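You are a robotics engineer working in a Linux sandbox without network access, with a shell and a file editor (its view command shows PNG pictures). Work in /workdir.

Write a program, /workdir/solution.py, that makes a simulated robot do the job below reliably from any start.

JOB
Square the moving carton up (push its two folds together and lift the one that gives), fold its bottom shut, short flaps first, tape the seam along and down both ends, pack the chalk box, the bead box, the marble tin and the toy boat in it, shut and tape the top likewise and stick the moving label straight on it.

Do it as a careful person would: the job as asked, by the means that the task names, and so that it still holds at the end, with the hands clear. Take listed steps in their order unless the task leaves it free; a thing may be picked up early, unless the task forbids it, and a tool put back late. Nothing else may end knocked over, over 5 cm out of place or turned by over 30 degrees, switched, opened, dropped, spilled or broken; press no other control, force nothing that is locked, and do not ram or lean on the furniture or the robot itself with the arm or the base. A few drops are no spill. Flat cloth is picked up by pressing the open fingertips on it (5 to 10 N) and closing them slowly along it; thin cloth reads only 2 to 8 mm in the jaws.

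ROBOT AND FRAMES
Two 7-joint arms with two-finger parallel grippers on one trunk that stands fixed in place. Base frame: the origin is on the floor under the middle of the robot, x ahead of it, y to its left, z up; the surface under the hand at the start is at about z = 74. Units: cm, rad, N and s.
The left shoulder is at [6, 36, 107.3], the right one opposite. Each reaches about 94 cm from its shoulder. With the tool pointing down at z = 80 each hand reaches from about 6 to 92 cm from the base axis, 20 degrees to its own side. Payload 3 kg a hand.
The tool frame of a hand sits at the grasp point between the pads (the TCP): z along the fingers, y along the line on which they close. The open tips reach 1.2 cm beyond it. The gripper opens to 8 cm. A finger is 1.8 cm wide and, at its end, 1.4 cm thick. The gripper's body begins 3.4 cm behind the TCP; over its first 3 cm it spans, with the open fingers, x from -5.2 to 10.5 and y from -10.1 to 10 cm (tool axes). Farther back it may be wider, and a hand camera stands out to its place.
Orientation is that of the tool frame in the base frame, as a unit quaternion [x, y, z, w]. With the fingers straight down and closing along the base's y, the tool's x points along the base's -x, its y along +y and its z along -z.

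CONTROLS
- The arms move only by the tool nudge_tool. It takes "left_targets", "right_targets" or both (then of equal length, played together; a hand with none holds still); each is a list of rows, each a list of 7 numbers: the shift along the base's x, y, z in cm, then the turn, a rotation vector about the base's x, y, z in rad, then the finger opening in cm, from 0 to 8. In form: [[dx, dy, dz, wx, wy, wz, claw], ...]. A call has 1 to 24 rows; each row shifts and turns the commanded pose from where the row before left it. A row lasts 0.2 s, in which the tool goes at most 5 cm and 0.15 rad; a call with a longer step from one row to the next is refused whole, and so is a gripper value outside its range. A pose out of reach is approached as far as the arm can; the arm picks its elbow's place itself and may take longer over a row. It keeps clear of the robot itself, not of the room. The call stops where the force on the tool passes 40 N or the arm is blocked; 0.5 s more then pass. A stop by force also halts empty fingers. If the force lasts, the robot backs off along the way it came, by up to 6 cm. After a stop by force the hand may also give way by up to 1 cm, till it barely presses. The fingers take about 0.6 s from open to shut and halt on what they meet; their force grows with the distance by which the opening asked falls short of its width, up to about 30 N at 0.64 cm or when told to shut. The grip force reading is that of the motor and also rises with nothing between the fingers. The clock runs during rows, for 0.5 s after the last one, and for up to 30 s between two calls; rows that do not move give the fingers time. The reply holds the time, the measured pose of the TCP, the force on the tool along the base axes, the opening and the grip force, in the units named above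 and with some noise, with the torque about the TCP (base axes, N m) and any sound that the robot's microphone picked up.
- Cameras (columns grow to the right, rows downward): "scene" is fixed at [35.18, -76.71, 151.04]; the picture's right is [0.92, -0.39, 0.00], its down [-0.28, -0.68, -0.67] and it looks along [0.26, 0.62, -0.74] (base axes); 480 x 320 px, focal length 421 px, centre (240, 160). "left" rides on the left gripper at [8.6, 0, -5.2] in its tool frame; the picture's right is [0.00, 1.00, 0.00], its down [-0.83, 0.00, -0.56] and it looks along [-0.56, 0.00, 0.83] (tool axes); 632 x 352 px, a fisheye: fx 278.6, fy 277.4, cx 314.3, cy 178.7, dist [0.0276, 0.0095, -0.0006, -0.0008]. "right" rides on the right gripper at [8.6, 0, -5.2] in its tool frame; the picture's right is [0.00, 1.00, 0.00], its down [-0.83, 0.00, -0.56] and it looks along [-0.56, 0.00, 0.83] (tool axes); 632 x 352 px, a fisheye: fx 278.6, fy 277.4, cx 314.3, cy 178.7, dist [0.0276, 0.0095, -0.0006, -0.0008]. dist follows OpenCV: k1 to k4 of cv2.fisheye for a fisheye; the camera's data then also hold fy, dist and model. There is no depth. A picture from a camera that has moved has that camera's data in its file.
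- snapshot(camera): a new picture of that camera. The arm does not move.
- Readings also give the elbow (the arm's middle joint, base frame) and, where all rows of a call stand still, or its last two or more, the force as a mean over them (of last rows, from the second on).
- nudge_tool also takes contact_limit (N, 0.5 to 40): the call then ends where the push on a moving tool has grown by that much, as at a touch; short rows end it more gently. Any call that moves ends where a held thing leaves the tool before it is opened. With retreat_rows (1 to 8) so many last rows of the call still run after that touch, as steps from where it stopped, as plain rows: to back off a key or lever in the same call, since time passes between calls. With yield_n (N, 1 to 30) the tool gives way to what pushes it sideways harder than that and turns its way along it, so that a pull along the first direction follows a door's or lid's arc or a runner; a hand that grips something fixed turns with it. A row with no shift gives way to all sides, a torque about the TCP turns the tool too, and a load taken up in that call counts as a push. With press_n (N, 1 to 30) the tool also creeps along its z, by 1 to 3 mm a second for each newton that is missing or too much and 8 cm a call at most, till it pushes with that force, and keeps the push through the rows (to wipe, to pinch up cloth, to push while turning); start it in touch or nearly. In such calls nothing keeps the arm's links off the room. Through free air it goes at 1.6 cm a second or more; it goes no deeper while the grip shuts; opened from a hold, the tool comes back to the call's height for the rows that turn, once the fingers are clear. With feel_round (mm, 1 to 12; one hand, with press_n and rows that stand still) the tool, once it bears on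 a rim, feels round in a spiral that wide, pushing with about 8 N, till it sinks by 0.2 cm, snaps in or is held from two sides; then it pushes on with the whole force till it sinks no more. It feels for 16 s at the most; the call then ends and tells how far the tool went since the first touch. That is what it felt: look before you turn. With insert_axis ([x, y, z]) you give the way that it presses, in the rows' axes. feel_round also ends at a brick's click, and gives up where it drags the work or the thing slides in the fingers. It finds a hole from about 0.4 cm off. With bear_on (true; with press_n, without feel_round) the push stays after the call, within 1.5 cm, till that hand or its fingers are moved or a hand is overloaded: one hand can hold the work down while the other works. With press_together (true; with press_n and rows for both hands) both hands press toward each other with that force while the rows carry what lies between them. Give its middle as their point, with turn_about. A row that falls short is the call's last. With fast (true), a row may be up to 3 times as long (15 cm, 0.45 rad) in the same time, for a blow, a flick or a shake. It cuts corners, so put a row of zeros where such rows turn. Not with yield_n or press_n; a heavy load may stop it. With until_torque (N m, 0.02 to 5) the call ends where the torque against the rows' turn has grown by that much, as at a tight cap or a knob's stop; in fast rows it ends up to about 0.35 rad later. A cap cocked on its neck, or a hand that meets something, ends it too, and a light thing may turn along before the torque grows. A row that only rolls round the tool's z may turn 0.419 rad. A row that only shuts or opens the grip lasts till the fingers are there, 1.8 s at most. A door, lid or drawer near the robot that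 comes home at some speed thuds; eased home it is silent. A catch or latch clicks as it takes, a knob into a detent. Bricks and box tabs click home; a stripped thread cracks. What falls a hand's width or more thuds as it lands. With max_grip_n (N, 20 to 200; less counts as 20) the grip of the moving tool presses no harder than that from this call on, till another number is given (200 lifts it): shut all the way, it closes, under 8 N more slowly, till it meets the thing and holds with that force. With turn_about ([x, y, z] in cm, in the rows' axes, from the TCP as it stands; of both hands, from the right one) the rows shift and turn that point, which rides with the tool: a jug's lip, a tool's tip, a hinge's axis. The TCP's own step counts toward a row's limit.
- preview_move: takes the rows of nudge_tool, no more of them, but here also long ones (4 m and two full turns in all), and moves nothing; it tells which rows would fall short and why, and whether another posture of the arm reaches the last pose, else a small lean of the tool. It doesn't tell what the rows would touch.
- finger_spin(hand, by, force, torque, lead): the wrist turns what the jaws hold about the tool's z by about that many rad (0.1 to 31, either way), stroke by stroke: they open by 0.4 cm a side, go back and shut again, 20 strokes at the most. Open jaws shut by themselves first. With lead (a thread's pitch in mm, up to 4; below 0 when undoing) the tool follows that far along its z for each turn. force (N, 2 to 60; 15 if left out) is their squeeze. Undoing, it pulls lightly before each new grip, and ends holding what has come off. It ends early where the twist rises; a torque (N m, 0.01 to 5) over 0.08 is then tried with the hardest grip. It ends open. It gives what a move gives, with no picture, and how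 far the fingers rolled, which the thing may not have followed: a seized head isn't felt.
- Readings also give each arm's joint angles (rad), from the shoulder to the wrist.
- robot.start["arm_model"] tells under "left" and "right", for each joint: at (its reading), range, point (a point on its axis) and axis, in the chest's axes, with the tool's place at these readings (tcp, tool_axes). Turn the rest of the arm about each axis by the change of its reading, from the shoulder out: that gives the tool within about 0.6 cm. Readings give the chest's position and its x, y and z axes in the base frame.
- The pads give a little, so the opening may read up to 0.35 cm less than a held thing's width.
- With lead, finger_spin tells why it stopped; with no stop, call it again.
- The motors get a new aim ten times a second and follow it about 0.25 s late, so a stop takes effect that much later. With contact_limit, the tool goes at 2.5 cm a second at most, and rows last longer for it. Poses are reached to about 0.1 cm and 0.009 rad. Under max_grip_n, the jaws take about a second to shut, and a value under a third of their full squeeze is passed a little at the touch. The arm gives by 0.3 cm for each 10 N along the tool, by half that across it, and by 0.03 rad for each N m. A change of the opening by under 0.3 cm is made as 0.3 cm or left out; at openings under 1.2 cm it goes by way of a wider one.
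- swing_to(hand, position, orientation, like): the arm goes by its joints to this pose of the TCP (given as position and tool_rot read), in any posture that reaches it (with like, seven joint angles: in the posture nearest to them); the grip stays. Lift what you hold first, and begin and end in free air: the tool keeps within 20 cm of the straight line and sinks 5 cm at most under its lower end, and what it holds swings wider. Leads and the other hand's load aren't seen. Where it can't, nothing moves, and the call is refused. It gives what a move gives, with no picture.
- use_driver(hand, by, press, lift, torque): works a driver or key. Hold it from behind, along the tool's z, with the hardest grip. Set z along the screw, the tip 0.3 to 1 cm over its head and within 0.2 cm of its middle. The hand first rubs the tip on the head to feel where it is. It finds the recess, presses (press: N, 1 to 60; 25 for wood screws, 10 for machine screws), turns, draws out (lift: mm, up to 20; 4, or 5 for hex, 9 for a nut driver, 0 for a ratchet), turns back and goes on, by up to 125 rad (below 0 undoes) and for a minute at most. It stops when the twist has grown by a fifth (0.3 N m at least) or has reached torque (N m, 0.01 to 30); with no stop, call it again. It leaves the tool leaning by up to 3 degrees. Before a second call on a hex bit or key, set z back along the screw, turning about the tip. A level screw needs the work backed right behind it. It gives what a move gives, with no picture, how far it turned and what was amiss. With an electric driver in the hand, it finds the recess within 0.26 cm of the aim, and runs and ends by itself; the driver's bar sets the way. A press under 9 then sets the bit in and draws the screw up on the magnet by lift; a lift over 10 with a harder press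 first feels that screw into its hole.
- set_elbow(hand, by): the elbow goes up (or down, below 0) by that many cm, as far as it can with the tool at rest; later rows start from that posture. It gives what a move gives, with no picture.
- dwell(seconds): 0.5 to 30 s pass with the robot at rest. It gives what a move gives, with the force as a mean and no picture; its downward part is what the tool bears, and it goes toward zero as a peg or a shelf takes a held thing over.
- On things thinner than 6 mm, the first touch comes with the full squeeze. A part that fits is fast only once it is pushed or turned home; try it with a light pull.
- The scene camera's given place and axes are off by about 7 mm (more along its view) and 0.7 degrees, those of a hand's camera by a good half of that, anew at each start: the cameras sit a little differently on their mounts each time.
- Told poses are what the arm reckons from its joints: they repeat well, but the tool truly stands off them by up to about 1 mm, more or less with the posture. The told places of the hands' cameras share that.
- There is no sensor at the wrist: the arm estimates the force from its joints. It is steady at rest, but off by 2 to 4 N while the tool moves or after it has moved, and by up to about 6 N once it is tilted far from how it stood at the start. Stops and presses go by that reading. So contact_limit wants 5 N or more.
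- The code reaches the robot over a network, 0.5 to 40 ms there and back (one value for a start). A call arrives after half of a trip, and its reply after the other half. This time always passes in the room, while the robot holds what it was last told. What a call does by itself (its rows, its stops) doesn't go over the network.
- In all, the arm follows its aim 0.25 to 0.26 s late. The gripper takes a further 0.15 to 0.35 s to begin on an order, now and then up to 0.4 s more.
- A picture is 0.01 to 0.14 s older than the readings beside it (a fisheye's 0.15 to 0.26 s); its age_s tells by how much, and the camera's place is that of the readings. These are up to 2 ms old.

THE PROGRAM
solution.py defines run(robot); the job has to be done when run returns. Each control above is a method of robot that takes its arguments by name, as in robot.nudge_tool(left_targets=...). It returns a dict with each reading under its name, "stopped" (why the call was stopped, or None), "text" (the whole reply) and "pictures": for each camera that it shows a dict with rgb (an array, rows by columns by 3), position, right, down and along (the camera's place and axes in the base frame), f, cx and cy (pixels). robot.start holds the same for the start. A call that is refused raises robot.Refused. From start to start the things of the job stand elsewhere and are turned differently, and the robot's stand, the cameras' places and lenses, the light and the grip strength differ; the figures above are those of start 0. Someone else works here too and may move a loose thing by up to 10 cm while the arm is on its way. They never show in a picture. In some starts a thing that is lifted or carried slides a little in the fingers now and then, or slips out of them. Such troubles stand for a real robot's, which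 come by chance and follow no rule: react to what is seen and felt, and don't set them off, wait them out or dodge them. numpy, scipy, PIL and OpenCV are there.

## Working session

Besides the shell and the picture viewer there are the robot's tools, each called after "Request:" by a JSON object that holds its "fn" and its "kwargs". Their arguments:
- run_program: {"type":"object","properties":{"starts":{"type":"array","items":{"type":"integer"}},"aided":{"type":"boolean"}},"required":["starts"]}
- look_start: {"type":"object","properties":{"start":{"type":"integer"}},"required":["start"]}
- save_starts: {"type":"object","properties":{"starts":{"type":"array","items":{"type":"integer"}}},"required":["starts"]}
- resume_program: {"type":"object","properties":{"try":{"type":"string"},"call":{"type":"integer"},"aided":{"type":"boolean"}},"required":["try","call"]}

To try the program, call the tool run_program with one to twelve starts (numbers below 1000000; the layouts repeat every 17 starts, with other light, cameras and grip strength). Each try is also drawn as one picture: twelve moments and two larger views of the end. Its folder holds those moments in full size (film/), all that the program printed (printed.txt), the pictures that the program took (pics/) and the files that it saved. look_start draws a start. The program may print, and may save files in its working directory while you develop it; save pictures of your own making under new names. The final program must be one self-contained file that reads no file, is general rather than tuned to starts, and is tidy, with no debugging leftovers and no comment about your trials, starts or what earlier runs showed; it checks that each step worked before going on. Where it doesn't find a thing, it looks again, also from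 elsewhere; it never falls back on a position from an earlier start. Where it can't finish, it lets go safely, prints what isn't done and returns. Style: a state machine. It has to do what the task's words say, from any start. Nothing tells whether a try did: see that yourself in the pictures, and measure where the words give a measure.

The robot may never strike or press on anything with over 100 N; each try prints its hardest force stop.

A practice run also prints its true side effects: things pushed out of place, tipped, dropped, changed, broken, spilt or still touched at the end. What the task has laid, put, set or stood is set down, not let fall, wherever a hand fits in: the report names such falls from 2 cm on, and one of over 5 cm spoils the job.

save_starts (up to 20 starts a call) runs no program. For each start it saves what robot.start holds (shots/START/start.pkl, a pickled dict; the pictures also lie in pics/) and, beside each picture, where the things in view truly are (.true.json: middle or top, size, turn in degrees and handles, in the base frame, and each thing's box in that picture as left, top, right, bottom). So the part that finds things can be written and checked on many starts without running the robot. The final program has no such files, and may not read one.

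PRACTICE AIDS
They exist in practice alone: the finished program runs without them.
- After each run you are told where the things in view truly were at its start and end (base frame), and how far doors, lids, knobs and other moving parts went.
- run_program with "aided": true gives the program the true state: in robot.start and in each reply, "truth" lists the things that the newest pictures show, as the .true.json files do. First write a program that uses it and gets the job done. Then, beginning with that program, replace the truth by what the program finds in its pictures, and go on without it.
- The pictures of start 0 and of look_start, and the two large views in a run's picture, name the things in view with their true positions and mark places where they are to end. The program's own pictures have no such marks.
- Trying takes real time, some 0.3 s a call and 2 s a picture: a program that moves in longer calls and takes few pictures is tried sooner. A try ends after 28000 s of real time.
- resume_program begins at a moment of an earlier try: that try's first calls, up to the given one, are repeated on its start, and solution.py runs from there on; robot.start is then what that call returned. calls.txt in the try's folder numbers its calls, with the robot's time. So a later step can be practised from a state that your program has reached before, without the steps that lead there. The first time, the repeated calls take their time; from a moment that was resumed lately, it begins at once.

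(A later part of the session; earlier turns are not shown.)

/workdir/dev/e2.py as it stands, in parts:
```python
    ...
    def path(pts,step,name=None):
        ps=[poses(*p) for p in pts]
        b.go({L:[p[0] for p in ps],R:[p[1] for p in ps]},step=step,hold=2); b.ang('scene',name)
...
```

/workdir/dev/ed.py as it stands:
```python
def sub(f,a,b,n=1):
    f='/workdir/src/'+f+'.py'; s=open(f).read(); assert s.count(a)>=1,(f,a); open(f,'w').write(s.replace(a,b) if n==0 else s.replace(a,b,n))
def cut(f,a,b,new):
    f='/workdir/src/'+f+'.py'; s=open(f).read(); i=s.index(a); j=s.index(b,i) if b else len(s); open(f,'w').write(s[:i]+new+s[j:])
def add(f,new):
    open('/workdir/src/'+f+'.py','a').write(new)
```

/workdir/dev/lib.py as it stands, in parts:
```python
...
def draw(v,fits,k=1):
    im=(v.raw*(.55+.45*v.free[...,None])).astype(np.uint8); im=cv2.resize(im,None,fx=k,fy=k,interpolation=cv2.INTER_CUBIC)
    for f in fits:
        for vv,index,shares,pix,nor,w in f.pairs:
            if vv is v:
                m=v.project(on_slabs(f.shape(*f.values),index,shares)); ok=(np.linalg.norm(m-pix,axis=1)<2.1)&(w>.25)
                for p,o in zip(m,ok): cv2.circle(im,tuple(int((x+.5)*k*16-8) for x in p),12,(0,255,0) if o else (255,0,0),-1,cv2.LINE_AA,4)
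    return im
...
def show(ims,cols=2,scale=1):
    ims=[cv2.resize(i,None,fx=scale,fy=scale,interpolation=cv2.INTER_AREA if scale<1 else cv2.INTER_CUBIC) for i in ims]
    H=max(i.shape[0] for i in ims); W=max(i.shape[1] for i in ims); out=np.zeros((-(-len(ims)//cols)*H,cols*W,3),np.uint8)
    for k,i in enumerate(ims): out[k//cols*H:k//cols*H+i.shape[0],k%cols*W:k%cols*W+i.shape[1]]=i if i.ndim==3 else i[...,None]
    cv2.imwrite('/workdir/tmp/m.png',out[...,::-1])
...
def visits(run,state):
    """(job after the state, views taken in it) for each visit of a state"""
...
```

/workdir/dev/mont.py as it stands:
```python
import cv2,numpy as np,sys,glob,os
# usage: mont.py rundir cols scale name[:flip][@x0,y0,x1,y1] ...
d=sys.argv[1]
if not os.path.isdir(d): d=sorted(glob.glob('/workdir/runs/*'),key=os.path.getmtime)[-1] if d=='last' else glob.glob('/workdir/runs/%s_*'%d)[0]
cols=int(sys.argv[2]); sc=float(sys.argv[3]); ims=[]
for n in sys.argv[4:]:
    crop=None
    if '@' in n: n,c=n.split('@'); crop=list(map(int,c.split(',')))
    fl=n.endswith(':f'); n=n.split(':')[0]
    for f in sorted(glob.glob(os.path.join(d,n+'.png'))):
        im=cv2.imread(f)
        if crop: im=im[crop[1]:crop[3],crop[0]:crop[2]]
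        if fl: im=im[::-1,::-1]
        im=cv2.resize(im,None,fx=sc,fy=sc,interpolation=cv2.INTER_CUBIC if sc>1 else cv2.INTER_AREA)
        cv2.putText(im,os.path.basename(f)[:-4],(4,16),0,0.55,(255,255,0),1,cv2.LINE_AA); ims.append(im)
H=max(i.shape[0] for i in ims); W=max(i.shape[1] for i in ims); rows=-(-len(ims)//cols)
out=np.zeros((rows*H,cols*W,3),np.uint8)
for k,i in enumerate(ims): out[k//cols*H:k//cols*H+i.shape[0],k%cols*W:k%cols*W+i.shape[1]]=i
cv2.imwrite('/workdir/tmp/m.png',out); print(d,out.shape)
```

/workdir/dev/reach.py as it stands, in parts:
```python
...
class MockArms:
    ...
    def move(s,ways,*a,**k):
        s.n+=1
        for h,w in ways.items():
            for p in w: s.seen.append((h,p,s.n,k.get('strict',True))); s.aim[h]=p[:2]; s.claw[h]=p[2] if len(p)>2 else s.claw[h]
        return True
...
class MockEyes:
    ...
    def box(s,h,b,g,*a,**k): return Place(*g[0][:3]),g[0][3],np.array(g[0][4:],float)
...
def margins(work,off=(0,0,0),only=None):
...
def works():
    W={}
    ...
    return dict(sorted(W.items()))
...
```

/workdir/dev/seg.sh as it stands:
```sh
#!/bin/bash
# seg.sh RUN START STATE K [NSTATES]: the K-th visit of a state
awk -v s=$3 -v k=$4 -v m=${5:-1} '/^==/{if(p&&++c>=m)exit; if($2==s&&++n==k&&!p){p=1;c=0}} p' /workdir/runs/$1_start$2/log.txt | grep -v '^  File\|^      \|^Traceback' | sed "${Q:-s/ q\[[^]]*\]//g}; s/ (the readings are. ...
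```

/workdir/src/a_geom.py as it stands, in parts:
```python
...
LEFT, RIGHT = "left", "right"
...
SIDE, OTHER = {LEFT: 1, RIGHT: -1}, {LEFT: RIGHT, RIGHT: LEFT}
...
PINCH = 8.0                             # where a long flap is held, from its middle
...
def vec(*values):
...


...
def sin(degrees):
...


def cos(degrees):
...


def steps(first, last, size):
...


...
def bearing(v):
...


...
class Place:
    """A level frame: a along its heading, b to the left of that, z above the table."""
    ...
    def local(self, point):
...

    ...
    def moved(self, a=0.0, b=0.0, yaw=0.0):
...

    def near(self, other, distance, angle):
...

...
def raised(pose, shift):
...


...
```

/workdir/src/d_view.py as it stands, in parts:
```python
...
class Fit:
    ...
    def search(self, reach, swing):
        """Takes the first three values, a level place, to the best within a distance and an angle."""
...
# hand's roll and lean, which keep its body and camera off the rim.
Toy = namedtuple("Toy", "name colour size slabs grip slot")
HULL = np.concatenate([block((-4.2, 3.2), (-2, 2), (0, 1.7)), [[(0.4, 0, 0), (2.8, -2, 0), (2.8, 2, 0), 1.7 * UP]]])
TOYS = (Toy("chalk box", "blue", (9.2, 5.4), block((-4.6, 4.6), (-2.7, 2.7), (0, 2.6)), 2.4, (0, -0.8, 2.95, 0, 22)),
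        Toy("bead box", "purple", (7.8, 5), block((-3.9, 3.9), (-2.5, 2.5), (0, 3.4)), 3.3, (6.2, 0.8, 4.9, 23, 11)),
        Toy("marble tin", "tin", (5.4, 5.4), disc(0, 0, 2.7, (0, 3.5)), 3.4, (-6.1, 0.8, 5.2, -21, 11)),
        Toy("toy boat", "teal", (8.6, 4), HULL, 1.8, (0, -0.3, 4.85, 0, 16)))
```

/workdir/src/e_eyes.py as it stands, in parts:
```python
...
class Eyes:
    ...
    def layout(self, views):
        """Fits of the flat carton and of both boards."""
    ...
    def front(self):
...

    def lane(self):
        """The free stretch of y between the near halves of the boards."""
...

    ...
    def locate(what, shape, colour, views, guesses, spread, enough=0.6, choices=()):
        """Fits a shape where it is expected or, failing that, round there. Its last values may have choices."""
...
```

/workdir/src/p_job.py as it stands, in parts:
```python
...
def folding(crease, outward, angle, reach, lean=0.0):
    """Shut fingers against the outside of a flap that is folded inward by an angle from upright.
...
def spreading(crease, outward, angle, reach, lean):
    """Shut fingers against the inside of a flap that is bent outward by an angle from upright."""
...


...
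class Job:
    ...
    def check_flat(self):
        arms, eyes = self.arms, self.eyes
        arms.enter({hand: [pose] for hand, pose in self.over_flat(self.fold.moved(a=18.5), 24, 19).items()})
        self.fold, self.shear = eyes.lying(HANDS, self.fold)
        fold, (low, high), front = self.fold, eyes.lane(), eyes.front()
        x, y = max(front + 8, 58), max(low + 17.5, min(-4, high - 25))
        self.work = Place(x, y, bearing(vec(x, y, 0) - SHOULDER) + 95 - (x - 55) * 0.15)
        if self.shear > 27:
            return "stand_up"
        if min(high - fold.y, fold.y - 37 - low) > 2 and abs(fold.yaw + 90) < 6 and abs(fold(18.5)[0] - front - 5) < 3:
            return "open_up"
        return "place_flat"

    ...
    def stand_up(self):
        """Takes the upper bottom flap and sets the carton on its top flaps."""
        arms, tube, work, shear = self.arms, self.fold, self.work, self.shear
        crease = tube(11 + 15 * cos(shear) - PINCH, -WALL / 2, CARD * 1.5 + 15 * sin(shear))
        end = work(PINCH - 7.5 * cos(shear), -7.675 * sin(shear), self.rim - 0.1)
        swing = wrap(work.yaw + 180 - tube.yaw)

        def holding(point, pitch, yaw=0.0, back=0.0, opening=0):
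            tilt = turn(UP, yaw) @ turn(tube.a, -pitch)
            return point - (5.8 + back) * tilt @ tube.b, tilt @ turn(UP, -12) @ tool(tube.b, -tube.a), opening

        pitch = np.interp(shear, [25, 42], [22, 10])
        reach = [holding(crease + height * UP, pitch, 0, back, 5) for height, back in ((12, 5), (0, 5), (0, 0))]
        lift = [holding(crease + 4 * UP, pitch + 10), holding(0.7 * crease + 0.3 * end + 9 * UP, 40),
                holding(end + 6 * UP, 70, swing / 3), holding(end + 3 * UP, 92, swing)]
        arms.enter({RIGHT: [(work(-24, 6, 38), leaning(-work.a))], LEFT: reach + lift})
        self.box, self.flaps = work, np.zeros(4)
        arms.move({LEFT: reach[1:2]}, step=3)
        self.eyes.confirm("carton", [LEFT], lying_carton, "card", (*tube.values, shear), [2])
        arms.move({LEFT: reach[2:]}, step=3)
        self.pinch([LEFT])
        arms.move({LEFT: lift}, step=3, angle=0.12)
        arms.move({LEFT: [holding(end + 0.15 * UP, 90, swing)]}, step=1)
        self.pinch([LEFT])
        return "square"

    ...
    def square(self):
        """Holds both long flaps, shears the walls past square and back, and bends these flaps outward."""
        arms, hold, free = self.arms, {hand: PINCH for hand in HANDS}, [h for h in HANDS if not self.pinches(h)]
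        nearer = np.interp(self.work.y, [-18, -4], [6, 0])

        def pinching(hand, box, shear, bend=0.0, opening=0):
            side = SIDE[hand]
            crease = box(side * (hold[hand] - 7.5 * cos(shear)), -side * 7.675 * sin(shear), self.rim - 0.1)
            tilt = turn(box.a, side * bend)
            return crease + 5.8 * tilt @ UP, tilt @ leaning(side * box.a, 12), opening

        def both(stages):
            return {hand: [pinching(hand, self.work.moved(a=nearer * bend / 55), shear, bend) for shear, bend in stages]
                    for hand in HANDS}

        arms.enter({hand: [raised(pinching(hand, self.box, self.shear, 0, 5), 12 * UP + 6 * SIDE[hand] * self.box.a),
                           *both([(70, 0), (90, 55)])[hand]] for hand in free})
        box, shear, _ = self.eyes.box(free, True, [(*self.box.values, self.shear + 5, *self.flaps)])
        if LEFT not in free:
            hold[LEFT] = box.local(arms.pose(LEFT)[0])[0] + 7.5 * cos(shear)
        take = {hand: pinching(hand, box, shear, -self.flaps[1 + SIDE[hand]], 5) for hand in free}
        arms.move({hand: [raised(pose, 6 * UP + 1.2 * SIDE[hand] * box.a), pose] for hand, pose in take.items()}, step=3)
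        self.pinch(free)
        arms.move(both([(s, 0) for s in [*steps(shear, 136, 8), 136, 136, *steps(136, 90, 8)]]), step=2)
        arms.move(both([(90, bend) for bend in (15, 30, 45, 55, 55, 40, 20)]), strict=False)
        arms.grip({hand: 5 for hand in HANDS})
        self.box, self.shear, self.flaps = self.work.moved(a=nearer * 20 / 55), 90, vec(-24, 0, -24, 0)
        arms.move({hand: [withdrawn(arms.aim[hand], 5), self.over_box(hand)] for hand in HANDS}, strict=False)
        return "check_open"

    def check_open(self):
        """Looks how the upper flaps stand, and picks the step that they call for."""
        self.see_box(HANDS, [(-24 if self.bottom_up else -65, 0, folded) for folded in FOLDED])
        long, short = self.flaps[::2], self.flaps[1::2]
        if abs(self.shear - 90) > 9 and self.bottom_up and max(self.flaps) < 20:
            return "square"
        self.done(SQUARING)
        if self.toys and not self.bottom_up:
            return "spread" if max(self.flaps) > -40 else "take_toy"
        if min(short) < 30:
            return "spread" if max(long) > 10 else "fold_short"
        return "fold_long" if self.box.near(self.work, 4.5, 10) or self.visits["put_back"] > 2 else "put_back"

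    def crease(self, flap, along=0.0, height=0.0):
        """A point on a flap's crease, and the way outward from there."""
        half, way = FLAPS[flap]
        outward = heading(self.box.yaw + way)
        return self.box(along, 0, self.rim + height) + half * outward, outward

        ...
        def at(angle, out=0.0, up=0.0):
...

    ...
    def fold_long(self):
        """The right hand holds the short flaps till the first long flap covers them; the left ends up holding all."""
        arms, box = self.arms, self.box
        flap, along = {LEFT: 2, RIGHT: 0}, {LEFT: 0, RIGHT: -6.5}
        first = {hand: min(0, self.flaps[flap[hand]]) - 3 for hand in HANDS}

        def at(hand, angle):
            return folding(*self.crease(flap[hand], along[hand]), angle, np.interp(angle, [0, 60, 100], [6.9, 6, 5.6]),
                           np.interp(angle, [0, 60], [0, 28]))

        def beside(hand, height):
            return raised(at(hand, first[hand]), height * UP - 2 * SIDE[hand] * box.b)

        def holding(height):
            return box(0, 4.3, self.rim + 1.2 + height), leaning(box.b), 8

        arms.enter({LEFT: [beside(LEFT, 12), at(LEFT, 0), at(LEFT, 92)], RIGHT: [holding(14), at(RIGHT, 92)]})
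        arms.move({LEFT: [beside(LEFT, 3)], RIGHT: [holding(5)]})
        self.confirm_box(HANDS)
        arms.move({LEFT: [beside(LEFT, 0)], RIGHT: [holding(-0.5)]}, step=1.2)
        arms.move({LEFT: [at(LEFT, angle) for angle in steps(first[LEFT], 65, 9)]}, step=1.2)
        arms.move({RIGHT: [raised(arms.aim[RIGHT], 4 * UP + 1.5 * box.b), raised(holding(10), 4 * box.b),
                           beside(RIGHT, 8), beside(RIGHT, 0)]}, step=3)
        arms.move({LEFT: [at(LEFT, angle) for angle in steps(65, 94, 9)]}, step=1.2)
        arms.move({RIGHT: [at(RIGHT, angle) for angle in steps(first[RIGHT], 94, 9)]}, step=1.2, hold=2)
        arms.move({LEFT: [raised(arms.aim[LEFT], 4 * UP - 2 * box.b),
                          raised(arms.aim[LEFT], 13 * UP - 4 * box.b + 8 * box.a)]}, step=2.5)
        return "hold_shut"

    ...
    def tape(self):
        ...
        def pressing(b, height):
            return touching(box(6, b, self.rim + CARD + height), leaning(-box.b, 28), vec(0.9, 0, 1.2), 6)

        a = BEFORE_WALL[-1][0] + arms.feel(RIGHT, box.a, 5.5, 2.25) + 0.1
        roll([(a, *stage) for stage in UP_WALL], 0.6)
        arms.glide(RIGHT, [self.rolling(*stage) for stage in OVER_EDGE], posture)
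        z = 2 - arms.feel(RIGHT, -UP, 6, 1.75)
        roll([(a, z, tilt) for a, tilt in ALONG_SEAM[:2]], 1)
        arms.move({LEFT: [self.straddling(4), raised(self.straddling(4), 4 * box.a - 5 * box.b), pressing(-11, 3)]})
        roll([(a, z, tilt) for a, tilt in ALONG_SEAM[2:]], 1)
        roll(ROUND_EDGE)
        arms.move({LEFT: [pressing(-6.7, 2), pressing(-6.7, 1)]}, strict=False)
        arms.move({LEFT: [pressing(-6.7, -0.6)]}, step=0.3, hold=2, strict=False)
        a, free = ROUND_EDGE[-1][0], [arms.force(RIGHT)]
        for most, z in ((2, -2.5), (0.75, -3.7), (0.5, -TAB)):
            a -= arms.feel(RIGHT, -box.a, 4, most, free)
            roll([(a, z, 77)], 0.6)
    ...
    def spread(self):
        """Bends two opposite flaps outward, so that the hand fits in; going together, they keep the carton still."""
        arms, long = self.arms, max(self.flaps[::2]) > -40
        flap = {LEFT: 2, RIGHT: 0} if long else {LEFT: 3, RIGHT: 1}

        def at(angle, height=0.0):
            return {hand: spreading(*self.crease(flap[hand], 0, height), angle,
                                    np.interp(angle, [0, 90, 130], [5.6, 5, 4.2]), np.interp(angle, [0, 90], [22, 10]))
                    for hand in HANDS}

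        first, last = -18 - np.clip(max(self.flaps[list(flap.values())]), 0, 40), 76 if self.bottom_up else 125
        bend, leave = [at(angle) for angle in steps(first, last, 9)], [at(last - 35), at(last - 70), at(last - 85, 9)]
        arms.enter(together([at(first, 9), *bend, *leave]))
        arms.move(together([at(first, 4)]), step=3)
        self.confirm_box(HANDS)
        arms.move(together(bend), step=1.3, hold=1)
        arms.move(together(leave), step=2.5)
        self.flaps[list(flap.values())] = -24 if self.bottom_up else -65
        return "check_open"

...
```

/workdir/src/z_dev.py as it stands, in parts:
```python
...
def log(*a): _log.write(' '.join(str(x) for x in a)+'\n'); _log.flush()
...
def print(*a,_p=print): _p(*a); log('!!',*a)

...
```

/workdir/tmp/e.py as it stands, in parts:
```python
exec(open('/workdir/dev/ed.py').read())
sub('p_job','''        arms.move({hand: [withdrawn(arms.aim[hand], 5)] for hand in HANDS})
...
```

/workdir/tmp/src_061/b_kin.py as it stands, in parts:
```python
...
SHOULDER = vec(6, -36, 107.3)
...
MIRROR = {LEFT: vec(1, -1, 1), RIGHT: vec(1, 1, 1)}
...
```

```bash
cd /workdir; cat > tmp/t2.py <<'E'
exec(open('/workdir/dev/lib.py').read())
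import re
for d in sorted(glob.glob('runs/06[2-8]_start*')):
    L=open(d+'/log.txt').read().split('\n== ')
    for i,s in enumerate(L):
        if s.startswith('square') and i+1<len(L):
            fit=re.findall(r'fit \[([^\]]*)\] ([\d.]+)',s); A=re.findall(r'   A (.*)',s); A2=re.findall(r'   A (.*)',L[i+1])
            if not fit or not A or not A2: continue
            f=np.array(fit[-1][0].split(),float); m=re.search(r'\], (-?[\d.]+), \d+\) \[([^\]]*)\]',A[0]); 
            if not m: continue
            yaw=float(m.group(1))+180; lw=re.search(r'lw=(\d+)',A[0]); lw2=re.search(r'lw=(\d+)',A2[0]); bf=re.findall(r'[bf]bf=(-?\d+)',A2[0])
            calls=[l for l in s.split('\n') if l.startswith('#') and ' L[' in l and ' R[' in l]
            F=[np.array(x.split(),float) for x in re.findall(r'F\[([^\]]*)\]',calls[-5] if len(calls)>4 else '')]
            print(os.path.basename(d),'dyaw %.1f'%(f[2]-yaw),'shear',f[3],lw and lw.group(1),'flaps',f[4:],fit[-1][1],'-> rest',lw2 and lw2.group(1),bf,len(calls))
E
python3 tmp/t2.py; W=200 dev/seg.sh 068 55 square 1 1;  W=200 dev/seg.sh 068 60 square 1 1
```

```text
066_start51 dyaw -0.4 shear 52.6 52 flaps [ 0.4 -3.2  0.8  7.8] 0.87 -> rest 90 ['-24', '-24'] 4
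066_start52 dyaw -0.6 shear 46.8 47 flaps [ 0.7 -2.2 -0.   0. ] 0.83 -> rest 84 ['-12', '-13'] 3
066_start52 dyaw -0.3 shear 84.1 84 flaps [-12.3 -59.5 -10.8   3.7] 0.73 -> rest 84 ['-11', '-17'] 7
066_start52 dyaw -0.4 shear 84.3 84 flaps [-15.9   8.1 -10.1  -6.2] 0.89 -> rest 84 ['-11', '-17'] 7
066_start52 dyaw -0.4 shear 84.1 84 flaps [-16.2  -3.8 -10.6  -6. ] 0.91 -> rest 90 ['-11', '-17'] 7
066_start52 dyaw -0.4 shear 90.1 90 flaps [-16.6  -4.8 -10.2   3.6] 0.91 -> rest 93 ['-11', '-16'] 7
066_start53 dyaw -0.8 shear 54.6 54 flaps [10.2 -1.9 -0.5 -0.8] 0.66 -> rest 88 ['-24', '-24'] 4
066_start54 dyaw 2.7 shear 53.3 52 flaps [ 8.5 -3.3  3.1 -0.9] 0.82 -> rest 85 ['-24', '-24'] 4
068_start55 dyaw 3.2 shear 52.7 52 flaps [ 8.9 -3.4  1.3 -3.6] 0.76 -> rest 83 ['-21', '-20'] 4
068_start56 dyaw 3.7 shear 54.3 52 flaps [10.2 -4.7  5.9 -3.7] 0.71 -> rest 82 ['-21', '-20'] 4
068_start57 dyaw -1.2 shear 52.9 53 flaps [10.2 -2.8 -0.1 -0.8] 0.66 -> rest 89 ['-20', '-20'] 4
068_start58 dyaw -0.9 shear 55.1 54 flaps [ 1.  -2.6  0.4  0. ] 0.88 -> rest 89 ['-20', '-20'] 4
068_start59 dyaw -0.3 shear 48.6 49 flaps [ 1.  -1.4 -0.   0. ] 0.87 -> rest 89 ['-21', '-20'] 4
068_start60 dyaw -0.2 shear 53.6 54 flaps [ 0.6 -2.8  0.3  0. ] 0.91 -> rest 89 ['-20', '-20'] 4
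068_start61 dyaw -1.3 shear 52.3 53 flaps [13.9 -3.4 -0.2 -0.3] 0.68 -> rest 90 ['-21', '-20'] 4
068_start69 dyaw 3.0 shear 51.7 51 flaps [10.6 -4.6  2.1 -4.9] 0.68 -> rest 80 ['-14', '-16'] 4
068_start69 dyaw 0.5 shear 81.0 80 flaps [-15.    4.6 -12.5  -1.1] 0.88 -> rest 84 ['-16', '-20'] 8
== square 89 119s
#90 122s sw R[65.7 -21.9 103.9] F[2.4 -1.7 -0.1] o2.0 
#91 124s sw R[65.2 -25.5 106.7] F[0.8 -1.7 0.3] o2.0 
#92 125s sw R[63.0 -18.8 100.1] F[1.4 -1.3 0.4] o2.0 
#93 127s sw R[59.1 -11.4 109.4] F[0.9 -1.4 -1.0] o2.0 
#94 128s R[59.2 -11.4 109.4] F[1.0 -0.7 -1.0] o5.0 
#96 129s R[59.2 -11.4 109.4] F[1.0 -0.7 -1.0] o5.0 
   fit [57.1 -2.8 131.2 52.7 8.9 -3.4 1.3 -3.6] 0.76
   A bw=128 lw=52 rw=52 ([50.0, -3.2, 86.6], -52.0, 90) [56.0, 1.6, 91.1]
#98 131s R[54.8 -9.5 97.4] F[2.1 -0.7 0.7] o5.0 
#99 132s R[54.8 -9.5 97.4] F[3.0 -0.1 0.0] o0.4 
#100 137s L[59.6 8.5 97.9] F[-3.9 3.8 11.7] o0.3 R[56.9 -12.7 97.5] F[0.9 -2.3 -0.1] o0.3 
#101 140s L[61.3 9.6 97.4] F[2.0 -0.7 6.5] o0.3 R[55.3 -13.9 97.1] F[-0.3 -1.2 0.9] o0.3 
#102 142s L[61.4 9.6 97.5] F[-0.2 1.0 -1.4] o5.0 R[55.3 -13.9 97.1] F[-0.5 -0.1 -1.3] o5.0 
#103 144s L[50.5 7.9 107.6] F[-1.1 1.0 0.8] o8.0 R[65.3 -11.0 107.7] F[0.4 -0.3 -0.1] o8.0 
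== square 78 108s
#79 111s sw R[67.6 -28.6 101.4] F[1.0 0.7 -0.1] o2.0 
#80 113s sw R[71.4 -29.1 107.7] F[-1.2 0.8 -1.8] o2.0 
#81 115s sw R[65.2 -25.4 102.2] F[0.1 -0.5 -1.9] o2.0 
#82 116s sw R[57.7 -21.4 109.4] F[-0.1 0.1 -1.7] o2.0 
#83 118s R[57.8 -21.3 109.4] F[-0.3 -0.5 -2.4] o5.0 
#85 118s R[57.8 -21.3 109.4] F[-0.3 -0.3 -2.4] o5.0 
   fit [57.6 -12.3 119.8 53.6 0.6 -2.8 0.3 0.0] 0.91
   A bw=126 lw=54 rw=54 ([50.0, -11.8, 86.6], -60.0, 90) [56.6, -7.9, 91.1]
#87 120s R[54.0 -18.4 97.4] F[0.2 0.1 -0.9] o5.0 
#88 122s R[54.0 -18.5 97.4] F[-1.0 0.2 -0.3] o0.3 
#89 126s L[60.7 -0.7 97.7] F[-0.4 1.0 8.0] o0.3 R[55.3 -22.1 97.4] F[-0.6 1.0 0.0] o0.3 
#90 130s L[62.0 1.2 97.3] F[0.7 1.9 7.3] o0.3 R[53.0 -22.1 97.0] F[-2.8 2.3 3.4] o0.3 
#91 132s L[62.0 1.2 97.3] F[0.9 1.1 2.2] o5.0 R[53.1 -22.0 97.1] F[-1.1 0.8 -0.8] o4.9 
#92 134s L[51.4 0.1 107.7] F[-0.5 -0.1 1.7] o8.0 R[63.5 -20.7 107.7] F[-1.1 1.6 0.0] o7.9 
```

```bash
cd /workdir; cat > tmp/t3.py <<'E'
exec(open('/workdir/dev/lib.py').read())
ims=[]
for run in ('068_start55','068_start57','068_start69','068_start60'):
    j,views=next(visits(run,'square')); b=j.before
    f=Eyes.locate('c',partial(standing_carton,True),'card',views[:1],[(*b['box'].values,b['shear']+5,*b['flaps'])],(3,3,10,10,*[15]*4),0.3)
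    print(run,np.array(b['box'].values),b['shear'],f.values,f.agreement); ims.append(draw(views[0],[f]))
show(ims,2,1.2)
E
python3 tmp/t3.py
```

```text
068_start55 [ 58.   -1.6 128. ] 41.82000336105633 [ 57.1  -2.8 131.2  52.7   8.9  -3.4   1.3  -3.6] 0.7621621621621621
068_start57 [ 58.   -7.4 123.3] 41.89341384288814 [ 57.6  -8.9 122.8  52.9  10.2  -2.8  -0.1  -0.8] 0.657608695652174
068_start69 [ 64.2 -17.7 111.1] 41.97846707192786 [ 62.9 -18.3 114.   51.7  10.6  -4.6   2.1  -4.9] 0.6775956284153005
068_start60 [ 58.  -11.3 120. ] 43.57281629372741 [ 57.6 -12.3 119.8  53.6   0.6  -2.8   0.3   0. ] 0.9090909090909091
```

View /workdir/tmp/m.png

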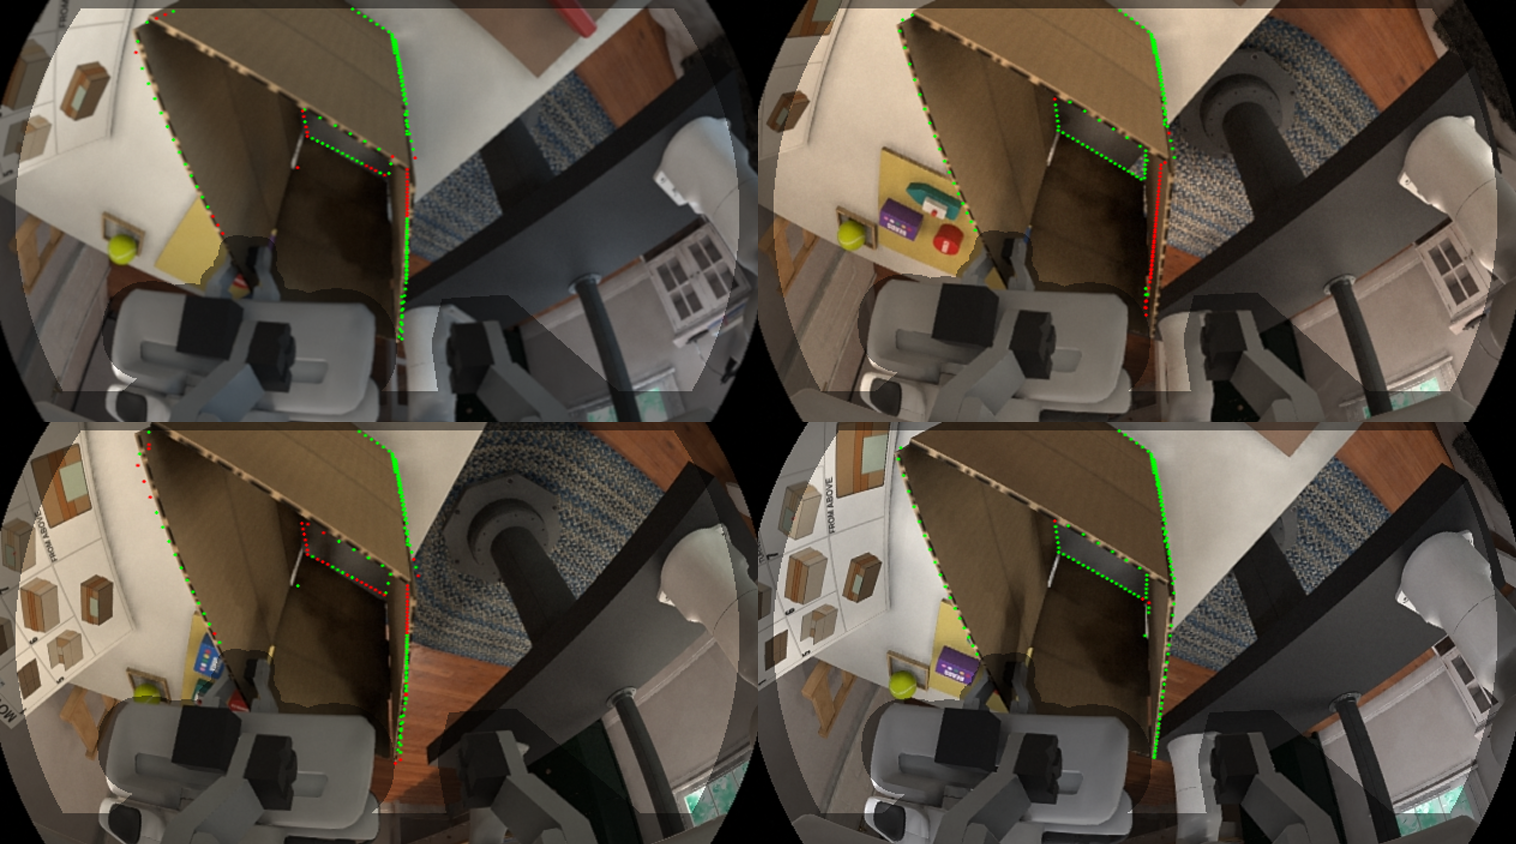

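```bash
cd /workdir; cat > tmp/t3.py <<'E'
exec(open('/workdir/dev/lib.py').read())
ims=[]
for d in sorted(glob.glob('runs/06[2-8]_start*')):
    run=os.path.basename(d)
    try: j,views=next(visits(run,'square'))
    except Exception: continue
    if not views or 'moving carton' not in views[0].truth: continue
    b=j.before; s=b['shear']; t=views[0].truth; yaw=t['moving carton']['yaw']%180; ts=[x['now'] for n,x in t.items() if 'left wall' in n]
    out=[]
    for gs in ((10,),(6,10,14),(3,),(17,)):
      for sp in (15,2):
        G=[(*b['box'].moved(7.5*(cos(s+g)-cos(s)),7.675*(sin(s+g)-sin(s))).values,s+g,0,0,0,0) for g in gs]
        f=Eyes.locate('c',partial(standing_carton,True),'card',views[:1],G,(3,3,10,10,*[sp]*4),0.55)
        out.append('%.1f %.1f %.2f'%(f.values[2]-yaw,f.values[3]-ts[0],f.agreement))
    print(run,'%.0f'%s,ts,*out,sep=' | ')
E
python3 tmp/t3.py
```

```text
066_start51 | 44 | [52.3] | -0.6 -0.1 0.90 | -0.6 0.2 0.89 | -0.6 -0.1 0.91 | -0.5 0.1 0.90 | -0.5 -0.0 0.87 | -0.5 -0.0 0.90 | -0.4 0.8 0.86 | -0.5 0.2 0.89
066_start52 | 36 | [47.0] | -0.5 -0.1 0.82 | -0.6 -0.3 0.82 | -0.6 -0.6 0.83 | -0.6 -0.2 0.83 | -0.7 -1.1 0.83 | -0.6 -0.4 0.83 | -0.6 0.3 0.83 | -0.6 -0.2 0.83
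066_start53 | 43 | [54.4] | -0.6 0.3 0.91 | -0.7 0.3 0.92 | -0.7 0.3 0.92 | -0.7 0.3 0.92 | -0.6 0.1 0.65 | -0.6 0.4 0.91 | -0.7 0.4 0.92 | -0.7 0.4 0.92
066_start54 | 41 | [52.4] | 0.3 -0.4 0.88 | 0.2 -0.5 0.89 | 0.2 -0.6 0.89 | 0.2 -0.5 0.89 | 0.5 -0.5 0.86 | 0.3 -0.5 0.87 | 0.2 -0.4 0.89 | 0.1 -0.4 0.89
068_start55 | 42 | [51.6] | 0.2 0.8 0.89 | 0.2 0.8 0.92 | 0.2 0.7 0.90 | 0.2 0.9 0.92 | 3.2 0.8 0.77 | 0.2 0.8 0.92 | 0.2 0.8 0.89 | 0.2 1.0 0.92
068_start56 | 40 | [51.6] | -0.0 0.4 0.92 | -0.1 0.1 0.91 | 0.0 0.6 0.93 | -0.1 0.2 0.91 | -0.3 0.1 0.67 | -0.3 -0.0 0.91 | 0.0 0.6 0.90 | -0.2 0.2 0.91
068_start57 | 42 | [53.4] | -0.9 -0.0 0.90 | -0.9 -0.2 0.87 | -0.9 -0.0 0.90 | -0.9 -0.0 0.88 | 2.4 -0.9 0.72 | -1.0 -0.2 0.87 | -0.8 0.3 0.89 | -0.9 0.0 0.87
068_start58 | 45 | [54.5] | -0.9 0.7 0.89 | -1.0 0.6 0.88 | -0.9 0.7 0.89 | -1.0 0.5 0.89 | -0.9 0.6 0.89 | -1.0 0.5 0.90 | -0.8 0.9 0.88 | -0.9 0.6 0.89
068_start59 | 36 | [49.2] | -0.3 -0.2 0.88 | -0.3 -0.6 0.86 | 0.5 -0.2 0.88 | -0.3 -0.6 0.86 | -0.2 -0.9 0.89 | -0.2 -0.9 0.86 | -0.2 0.2 0.87 | -0.3 -0.5 0.86
068_start60 | 44 | [53.6] | -0.2 0.1 0.91 | -0.3 -0.1 0.91 | -0.2 -0.0 0.91 | -0.3 -0.0 0.91 | -0.2 -0.0 0.91 | -0.3 -0.2 0.91 | -0.0 0.4 0.91 | -0.3 -0.0 0.91
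068_start61 | 41 | [52.7] | -1.1 -0.2 0.90 | -1.1 -0.2 0.90 | -1.1 -0.3 0.91 | -1.1 -0.2 0.90 | -0.2 -1.7 0.87 | -1.1 -0.4 0.90 | -1.1 -0.1 0.90 | -1.1 -0.2 0.89
068_start69 | 42 | [50.9] | -0.5 0.1 0.82 | -0.6 0.1 0.80 | -0.5 0.1 0.82 | -0.6 -0.0 0.81 | -1.0 -0.3 0.78 | -0.6 -0.1 0.80 | -0.5 0.8 0.82 | -0.6 0.1 0.81
```

```bash
cd /workdir; cat > tmp/e1.py <<'E'
exec(open('/workdir/dev/ed.py').read())
sub('p_job','''        end = work(PINCH - 7.5 * cos(shear), -7.675 * sin(shear), self.rim - 0.1)
''','''        upright = shear + 10.5                          # relieved of their weight, the walls open farther
        end = work(PINCH - 7.5 * cos(upright), -7.675 * sin(upright), self.rim - 0.1)
''')
sub('p_job','self.box, self.flaps = work, np.zeros(4)\n','self.box, self.shear, self.flaps = work, upright, np.zeros(4)\n')
sub('p_job','[(*self.box.values, self.shear + 5, *self.flaps)])','[(*self.box.values, self.shear + more, *self.flaps) for more in (0, 5)])')
sub('p_job','''        arms.move(both([(s, 0) for s in [*steps(shear, 136, 8), 136, 136, *steps(136, 90, 8)]]), step=2)
''','''        past = 136 + (shear > 70) * (90 - shear) / 3 if shear < 90 else 50
        arms.move(both([(s, 0) for s in [*steps(shear, past, 8), past, past, *steps(past, 90, 8)]]), step=2)
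''')
sub('p_job','if abs(self.shear - 90) > 9 and self.bottom_up and max(self.flaps) < 20:','if self.bottom_up and max(self.flaps) < 20 and abs(self.shear - 90) > 2 + 2 * self.visits["square"]:')
sub('d_view','''Toy = namedtuple("Toy", "name colour size slabs grip slot")''','''Toy = namedtuple("Toy", "name colour size slabs grip slot")''')
E
python3 tmp/e1.py; cat > tmp/t4.py <<'E'
exec(open('/workdir/dev/reach.py').read().split("if __name__")[0])
for k,(w,e) in works().items():
    T=layout(k); toys=[(n,np.array(t['centre'])) for n,t in T.items() if any(x.name in n for x in TOYS) and 'centre' in t]
    m=margins(w)
    print(k,np.array(w.values),'front %.0f lane %.0f %.0f'%(e.front(),*e.lane()),'dL %.0f'%np.hypot(w.x-6,w.y-36),'toys a,b',*[w.local(c)[:2].round() for n,c in sorted(toys,key=lambda t:w.local(t[1])[0])[:2]],*['%s:%.1f%s%d'%(n,*r) for n,r in m.items() if r[0]<3])
E
python3 tmp/t4.py
```

```text
0 [ 58.  -11.5 119.8] front 45 lane -29 13 dL 70 toys a,b [ 20. -22.] [ 25. -31.] fold_long:0.6l1 spread:2.5l4 fold_long0:2.0l1
1 [ 64.2 -17.7 111.1] front 56 lane -35 7 dL 79 toys a,b [ 25. -25.] [ 39. -33.] square:-3.5l4 fold_long:-9.3l1 tape:-5.8l4 spread:-8.0l4 pack_toy1:0.9l1 fold_long0:-8.6l1 tape0:-5.2l4 press_label:-1.3l10
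2 [ 58.   -4.  126.2] front 38 lane -23 24 dL 66 toys a,b [ 26. -19.] [ 30. -29.]
3 [ 58.    4.1 132.2] front 46 lane -13 28 dL 61 toys a,b [ 14. -26.] [ 17. -36.] put_back:2.8r1
4 [ 58.   -1.6 128. ] front 41 lane -19 24 dL 64 toys a,b [ 29. -15.] [ 37. -22.]
5 [ 58.  -9. 122.] front 39 lane -36 16 dL 69 toys a,b [ 37. -19.] [ 37. -33.] fold_long:2.2l1
6 [ 58.   -7.4 123.3] front 50 lane -27 18 dL 68 toys a,b [ 16. -29.] [ 21. -38.]
7 [ 58.   -6.9 123.8] front 34 lane -25 18 dL 67 toys a,b [ 26. -25.] [ 40. -21.]
8 [ 62.5 -12.9 116.1] front 55 lane -37 12 dL 75 toys a,b [ 20. -33.] [ 33. -41.] square:1.2l4 fold_long:-4.5l1 tape:-0.4l4 spread:-3.0l4 fold_long0:-3.5l1 tape0:0.2l4 press_label:2.8l10
9 [ 58.  -11.3 120. ] front 42 lane -30 14 dL 70 toys a,b [ 23. -19.] [ 28. -28.] fold_long:0.7l1 spread:2.6l4 fold_long0:2.1l1
10 [ 58.   -0.7 128.7] front 48 lane -18 29 dL 64 toys a,b [ 28. -24.] [ 35. -32.]
11 [ 58.  -10.5 120.7] front 45 lane -28 15 dL 70 toys a,b [ 18. -23.] [ 23. -32.] fold_long:1.2l1 fold_long0:2.7l1
12 [ 58.   -8.4 122.5] front 45 lane -26 17 dL 68 toys a,b [ 20. -25.] [ 25. -34.] fold_long:2.6l1
13 [ 58.   -4.  126.2] front 47 lane -27 22 dL 66 toys a,b [ 20. -24.] [ 25. -34.]
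14 [ 58.   -9.4 121.7] front 47 lane -29 16 dL 69 toys a,b [ 17. -22.] [ 22. -32.] fold_long:2.0l1
15 [ 58.   -6.  124.5] front 46 lane -24 19 dL 67 toys a,b [ 22. -19.] [ 31. -24.]
16 [ 58.    3.7 131.9] front 44 lane -14 30 dL 61 toys a,b [ 17. -28.] [ 20. -38.]
```

```bash
cd /workdir; cat > tmp/e1.py <<'E'
exec(open('/workdir/dev/ed.py').read())
sub('p_job','''        x, y = max(front + 8, 58), max(low + 17.5, min(-4, high - 25))
''','''        x = max(front + 7.5, 58)
        y = max(low + 17.5, min(-4, high - np.interp(x, [58, 64], [25, 18])))
''')
sub('p_job','{LEFT: 0, RIGHT: -6.5}','{LEFT: 5, RIGHT: -6.5}')
sub('p_job','[beside(LEFT, 12), at(LEFT, 0), at(LEFT, 92)]','[beside(LEFT, 7), at(LEFT, 0), at(LEFT, 92)]')
sub('p_job','spreading(*self.crease(flap[hand], 0, height), angle,','spreading(*self.crease(flap[hand], 5 * long, height), angle,')
sub('p_job','pressing(-11, 3)]})','raised(pressing(-11, 3), 2 * box.a)]})')
E
python3 tmp/e1.py; cat > tmp/t4.py <<'E'
exec(open('/workdir/dev/reach.py').read().split("if __name__")[0])
for k,(w,e) in works().items():
    low,high=e.lane(); x = max(e.front() + 7.5, 58); y = max(low + 17.5, min(-4, high - np.interp(x, [58, 64], [25, 18])))
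    w=Place(x, y, bearing(vec(x, y, 0) - SHOULDER) + 95 - (x - 55) * 0.15)
    T=layout(k); toys=[(n,np.array(t['centre'])) for n,t in T.items() if any(x.name in n for x in TOYS) and 'centre' in t]
    m=margins(w)
    print(k,np.array(w.values),'front %.0f lane %.0f %.0f'%(e.front(),*e.lane()),'dL %.0f'%np.hypot(w.x-6,w.y-36),'toys a,b',*[w.local(c)[:2].round() for n,c in sorted(toys,key=lambda t:w.local(t[1])[0])[:2]],*['%s:%.1f%s%d'%(n,*r) for n,r in m.items() if r[0]<4])
E
python3 tmp/t4.py
```

```text
0 [ 58.  -11.5 119.8] front 45 lane -29 13 dL 70 toys a,b [ 20. -22.] [ 25. -31.]
1 [ 63.7 -11.1 117.1] front 56 lane -35 7 dL 74 toys a,b [ 16. -25.] [ 29. -34.] square:0.5l4 fold_long:1.1l1 tape:1.1l4 spread:1.1l4 fold_long0:1.4l1 tape0:1.8l4 press_label:3.2l10
2 [ 58.   -4.  126.2] front 38 lane -23 24 dL 66 toys a,b [ 26. -19.] [ 30. -29.]
3 [ 58.    4.1 132.2] front 46 lane -13 28 dL 61 toys a,b [ 14. -26.] [ 17. -36.] turn_over:3.0r1 put_back:2.8r1 press_label:3.5r2
4 [ 58.   -1.6 128. ] front 41 lane -19 24 dL 64 toys a,b [ 29. -15.] [ 37. -22.]
5 [ 58.  -9. 122.] front 39 lane -36 16 dL 69 toys a,b [ 37. -19.] [ 37. -33.]
6 [ 58.   -7.4 123.4] front 50 lane -27 18 dL 68 toys a,b [ 16. -29.] [ 21. -38.]
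7 [ 58.   -6.9 123.8] front 34 lane -25 18 dL 67 toys a,b [ 26. -25.] [ 40. -21.]
8 [ 62.   -8.2 120.3] front 55 lane -37 12 dL 71 toys a,b [ 13. -33.] [ 26. -42.] square:3.8l4
9 [ 58.  -11.3 120. ] front 42 lane -30 14 dL 70 toys a,b [ 23. -19.] [ 28. -28.]
10 [ 58.   -0.7 128.7] front 48 lane -18 29 dL 64 toys a,b [ 28. -24.] [ 35. -32.]
11 [ 58.  -10.5 120.7] front 45 lane -28 15 dL 70 toys a,b [ 18. -23.] [ 23. -32.]
12 [ 58.   -8.4 122.5] front 45 lane -26 17 dL 68 toys a,b [ 20. -25.] [ 25. -34.]
13 [ 58.   -4.  126.2] front 47 lane -27 22 dL 66 toys a,b [ 20. -24.] [ 25. -34.]
14 [ 58.   -9.4 121.7] front 47 lane -29 16 dL 69 toys a,b [ 17. -22.] [ 22. -32.]
15 [ 58.   -6.  124.5] front 46 lane -24 19 dL 67 toys a,b [ 22. -19.] [ 31. -24.]
16 [ 58.    3.7 131.9] front 44 lane -14 30 dL 61 toys a,b [ 17. -28.] [ 20. -38.] turn_over:3.2r1 put_back:3.0r1 press_label:3.7r2
```

```bash
cd /workdir; cat > tmp/e1.py <<'E'
exec(open('/workdir/dev/ed.py').read())
sub('p_job','''        flap, along = {LEFT: 2, RIGHT: 0}, {LEFT: 5, RIGHT: -6.5}
''','''        flap = {LEFT: 2, RIGHT: 0}
''')
sub('p_job','folding(*self.crease(flap[hand], along[hand]), angle,','folding(*self.crease(flap[hand], 6.5 * SIDE[hand]), angle,')
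sub('p_job','5 * long, height','7 * long, height')
sub('p_job','nearer = np.interp(self.work.y, [-18, -4], [6, 0])','nearer = np.clip(np.linalg.norm((self.work() - SHOULDER * MIRROR[LEFT])[:2]) - 67, 0, 7)')
cut('p_job','''        if self.toys and not self.bottom_up:''','''    def crease(''','''        leeway = 2 if self.visits["fold_long"] or self.visits["spread"] > 2 else 4.5
        if min(short) > -20 and not self.box.near(self.work, leeway, 10) and self.visits["put_back"] < 3:
            return "put_back"
        if self.toys and not self.bottom_up:
            return "spread" if max(self.flaps) > -40 else "take_toy"
        if min(short) < 30:
            return "spread" if max(long) > 10 else "fold_short"
        return "fold_long"

''')
sub('d_view','''Toy = namedtuple("Toy", "name colour size slabs grip slot")''','''Toy = namedtuple("Toy", "name colour size slabs grip slot")''')
E
python3 tmp/e1.py; python3 tmp/t4.py | sed -n '2p;9p'; W=220 dev/seg.sh 068 58 survey 1 12 | grep -v '^#.*o[0-9.]* *$' | head -70
```

```text
1 [ 63.7 -11.1 117.1] front 56 lane -35 7 dL 74 toys a,b [ 16. -25.] [ 29. -34.] square:3.0l4 fold_long:2.3l1 tape:1.1l4 spread:2.7l4 fold_long0:2.5l1 tape0:1.8l4 press_label:3.2l10
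8 [ 62.   -8.2 120.3] front 55 lane -37 12 dL 71 toys a,b [ 13. -33.] [ 26. -42.]
== survey 0 0s
!! In survey: nothing brown is in view
== survey 13 16s
   fit [49.0 -4.4 -80.4] 0.93 [52.8 36.6 -81.3] 0.84 [50.5 -34.1 33.5] 0.15
   A bw=178 lw=2 rw=2 ([47.8, 3.0, 74.2], -80.0, 0) [43.4, 2.3, 81.8]
!! In survey: nothing brown is in view
== survey 30 34s
   fit [49.0 -4.4 -80.3] 0.93 [52.8 36.5 -81.3] 0.84 [51.6 -40.1 1.4] 0.54
   fit [49.0 -4.4 -80.2] 0.86 [52.8 36.5 -81.2] 0.86 [51.1 -33.8 33.1] 0.13
   fit [49.0 -4.4 -80.0] 0.97 [52.6 36.5 -80.8] 0.87 [51.1 -33.4 34.4] 0.13
   A bw=178 lw=2 rw=2 ([47.8, 3.0, 74.2], -80.0, 0) [43.4, 2.3, 81.8]
!! In survey: the views of the table disagree
== survey 53 64s
   fit [49.0 -4.4 -80.0] 0.97 [52.6 36.5 -81.0] 0.84 [51.8 -40.2 1.6] 0.70
   fit [49.0 -4.3 -80.0] 0.97 [52.5 36.7 -80.9] 0.86 [51.8 -40.1 1.6] 0.69
   fit [49.1 -4.3 -80.1] 0.97 [52.7 36.7 -81.0] 0.86 [51.8 -40.2 1.4] 0.68
   A bw=178 lw=2 rw=2 ([47.8, 3.0, 74.2], -80.0, 0) [43.4, 2.3, 81.8]
== place_flat 75 90s
== check_flat 82 101s
   fit [39.1 14.9 -89.6 2.8] 0.90
   fit [39.1 14.9 -89.6 3.1] 0.91
   fit [39.1 14.9 -89.5 27.2] 0.50
   fit [52.6 37.4 -81.8] 0.74
   A bw=178 lw=2 rw=2 ([39.3, 4.0, 74.2], -90.0, 0) [34.8, 4.0, 81.8]
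== open_up 87 102s
#94 127s L[51.3 7.2 75.9] F[0.0 2.4 -1.9] o5.1 R[51.2 -25.9 84.9] F[0.8 -3.5 1.4] o5.0 right hand out of reach: row 24 (row 24: joint 7 at its end (1 is at the shoulder); short by 0.5 cm and 0.017 rad)
!! In open_up: a move ended early (out of reach)
== check_flat 95 130s
#97 131s L[51.3 10.5 105.4] F[0.8 0.1 -0.1] o5.0 R[51.1 -29.1 105.2] F[-1.2 1.4 -1.1] o5.0 heard: thud
   fit [39.3 11.5 -86.2 2.9] 0.04
   fit [38.9 17.3 -90.8 19.2] 0.02
   fit [40.2 15.5 -88.0 46.1] 0.01
   fit [35.9 12.0 -101.6 3.1] 0.03
   fit [36.3 10.1 -99.0 20.1] 0.03
   fit [43.0 17.3 -82.1 45.4] 0.10
   fit [51.3 7.4 -92.2 27.7] 0.77
   fit [51.2 7.4 -92.1 28.6] 0.78
   fit [51.2 7.4 -92.1 29.5] 0.79
   fit [52.8 37.2 -81.9] 0.74
   A bw=158 lw=22 rw=22 ([51.0, -3.1, 74.8], -92.0, 3) [46.4, -2.5, 82.4]
== stand_up 105 136s
   confirm carton [51.2 7.4 -92.1 29.5]
   fit [51.1 6.8 -91.4 28.9] 0.74
   A bw=158 lw=22 rw=22 ([51.0, -3.1, 74.8], -92.0, 3) [46.4, -2.5, 82.4]
!! In stand_up: there is no flap between the fingers
== find_carton 119 156s
   fit [56.8 -6.2 126.8 36.4 12.4 -2.7 6.6 3.9] 0.05
   fit [56.5 -6.0 122.7 41.8 3.5 -3.3 -0.6 0.7] 0.03
   fit [57.1 -7.0 126.2 53.0 10.3 -7.9 -14.0 -11.7] 0.04
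   fit [56.9 -6.5 125.3 52.6 -0.8 -0.4 -9.3 1.6] 0.03
   fit [58.1 -6.9 127.1 91.9 2.0 -1.9 -0.5 -1.5] 0.02
   fit [58.0 -6.8 128.9 92.6 -35.2 -4.3 0.3 -2.7] 0.03
   fit [54.9 -9.4 123.2 30.9 5.0 -10.8 -8.5 0.1] 0.06
   fit [54.5 -10.1 124.5 32.2 7.1 -5.7 -26.5 -0.0] 0.04
   fit [54.9 -8.5 117.8 50.7 0.2 -2.3 -10.6 -0.4] 0.06
   fit [54.8 -8.9 119.2 48.2 0.8 -5.9 -8.4 -0.1] 0.06
   fit [54.8 -3.2 121.9 93.0 0.6 -20.2 -0.5 -1.5] 0.18
   fit [54.6 -3.1 122.5 92.0 4.2 3.7 -30.1 -1.7] 0.19
   fit [53.6 4.5 124.1 32.3 0.3 -4.1 0.1 0.0] 0.08
   fit [53.0 4.4 126.3 34.0 0.5 -2.8 0.7 0.0] 0.06
   fit [52.2 1.6 129.1 51.0 2.9 2.3 -3.2 0.2] 0.08
   fit [51.7 1.7 131.7 51.0 2.4 0.7 -3.5 0.6] 0.15
   fit [54.3 -3.1 125.0 91.5 5.0 -0.8 -2.8 -1.5] 0.18
   fit [54.2 -3.1 126.1 91.3 -23.8 0.1 -1.8 -1.9] 0.17
   fit [55.7 -5.0 129.3 38.8 6.1 -4.2 7.1 -0.5] 0.07
   fit [55.7 -5.1 129.3 43.2 8.2 -7.9 3.9 0.2] 0.07
   fit [57.6 -6.6 123.0 48.8 2.9 0.0 -4.5 -4.9] 0.03
   fit [56.9 -5.6 122.0 49.1 2.1 -0.0 -5.4 -4.0] 0.04
   fit [58.8 -6.9 120.1 89.7 -5.1 -1.5 8.8 -6.4] 0.06
   fit [59.4 -7.8 118.3 96.6 -1.3 -3.7 -3.6 -7.7] 0.07
```

```bash
cd /workdir; ls runs/068_start58/*survey*.png; python3 dev/mont.py runs/068_start58 4 0.6 '0[0-3]*survey*'
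```

```text
runs/068_start58/011_survey_l.png
runs/068_start58/012_survey_r.png
runs/068_start58/017_survey_l.png
runs/068_start58/018_survey_r.png
runs/068_start58/028_survey_l.png
runs/068_start58/029_survey_r.png
runs/068_start58/040_survey_l.png
runs/068_start58/041_survey_r.png
runs/068_start58/051_survey_l.png
runs/068_start58/052_survey_r.png
runs/068_start58/063_survey_l.png
runs/068_start58/064_survey_r.png
runs/068_start58/074_survey_l.png
runs/068_start58/075_survey_r.png
runs/068_start58 (422, 1516, 3)
```

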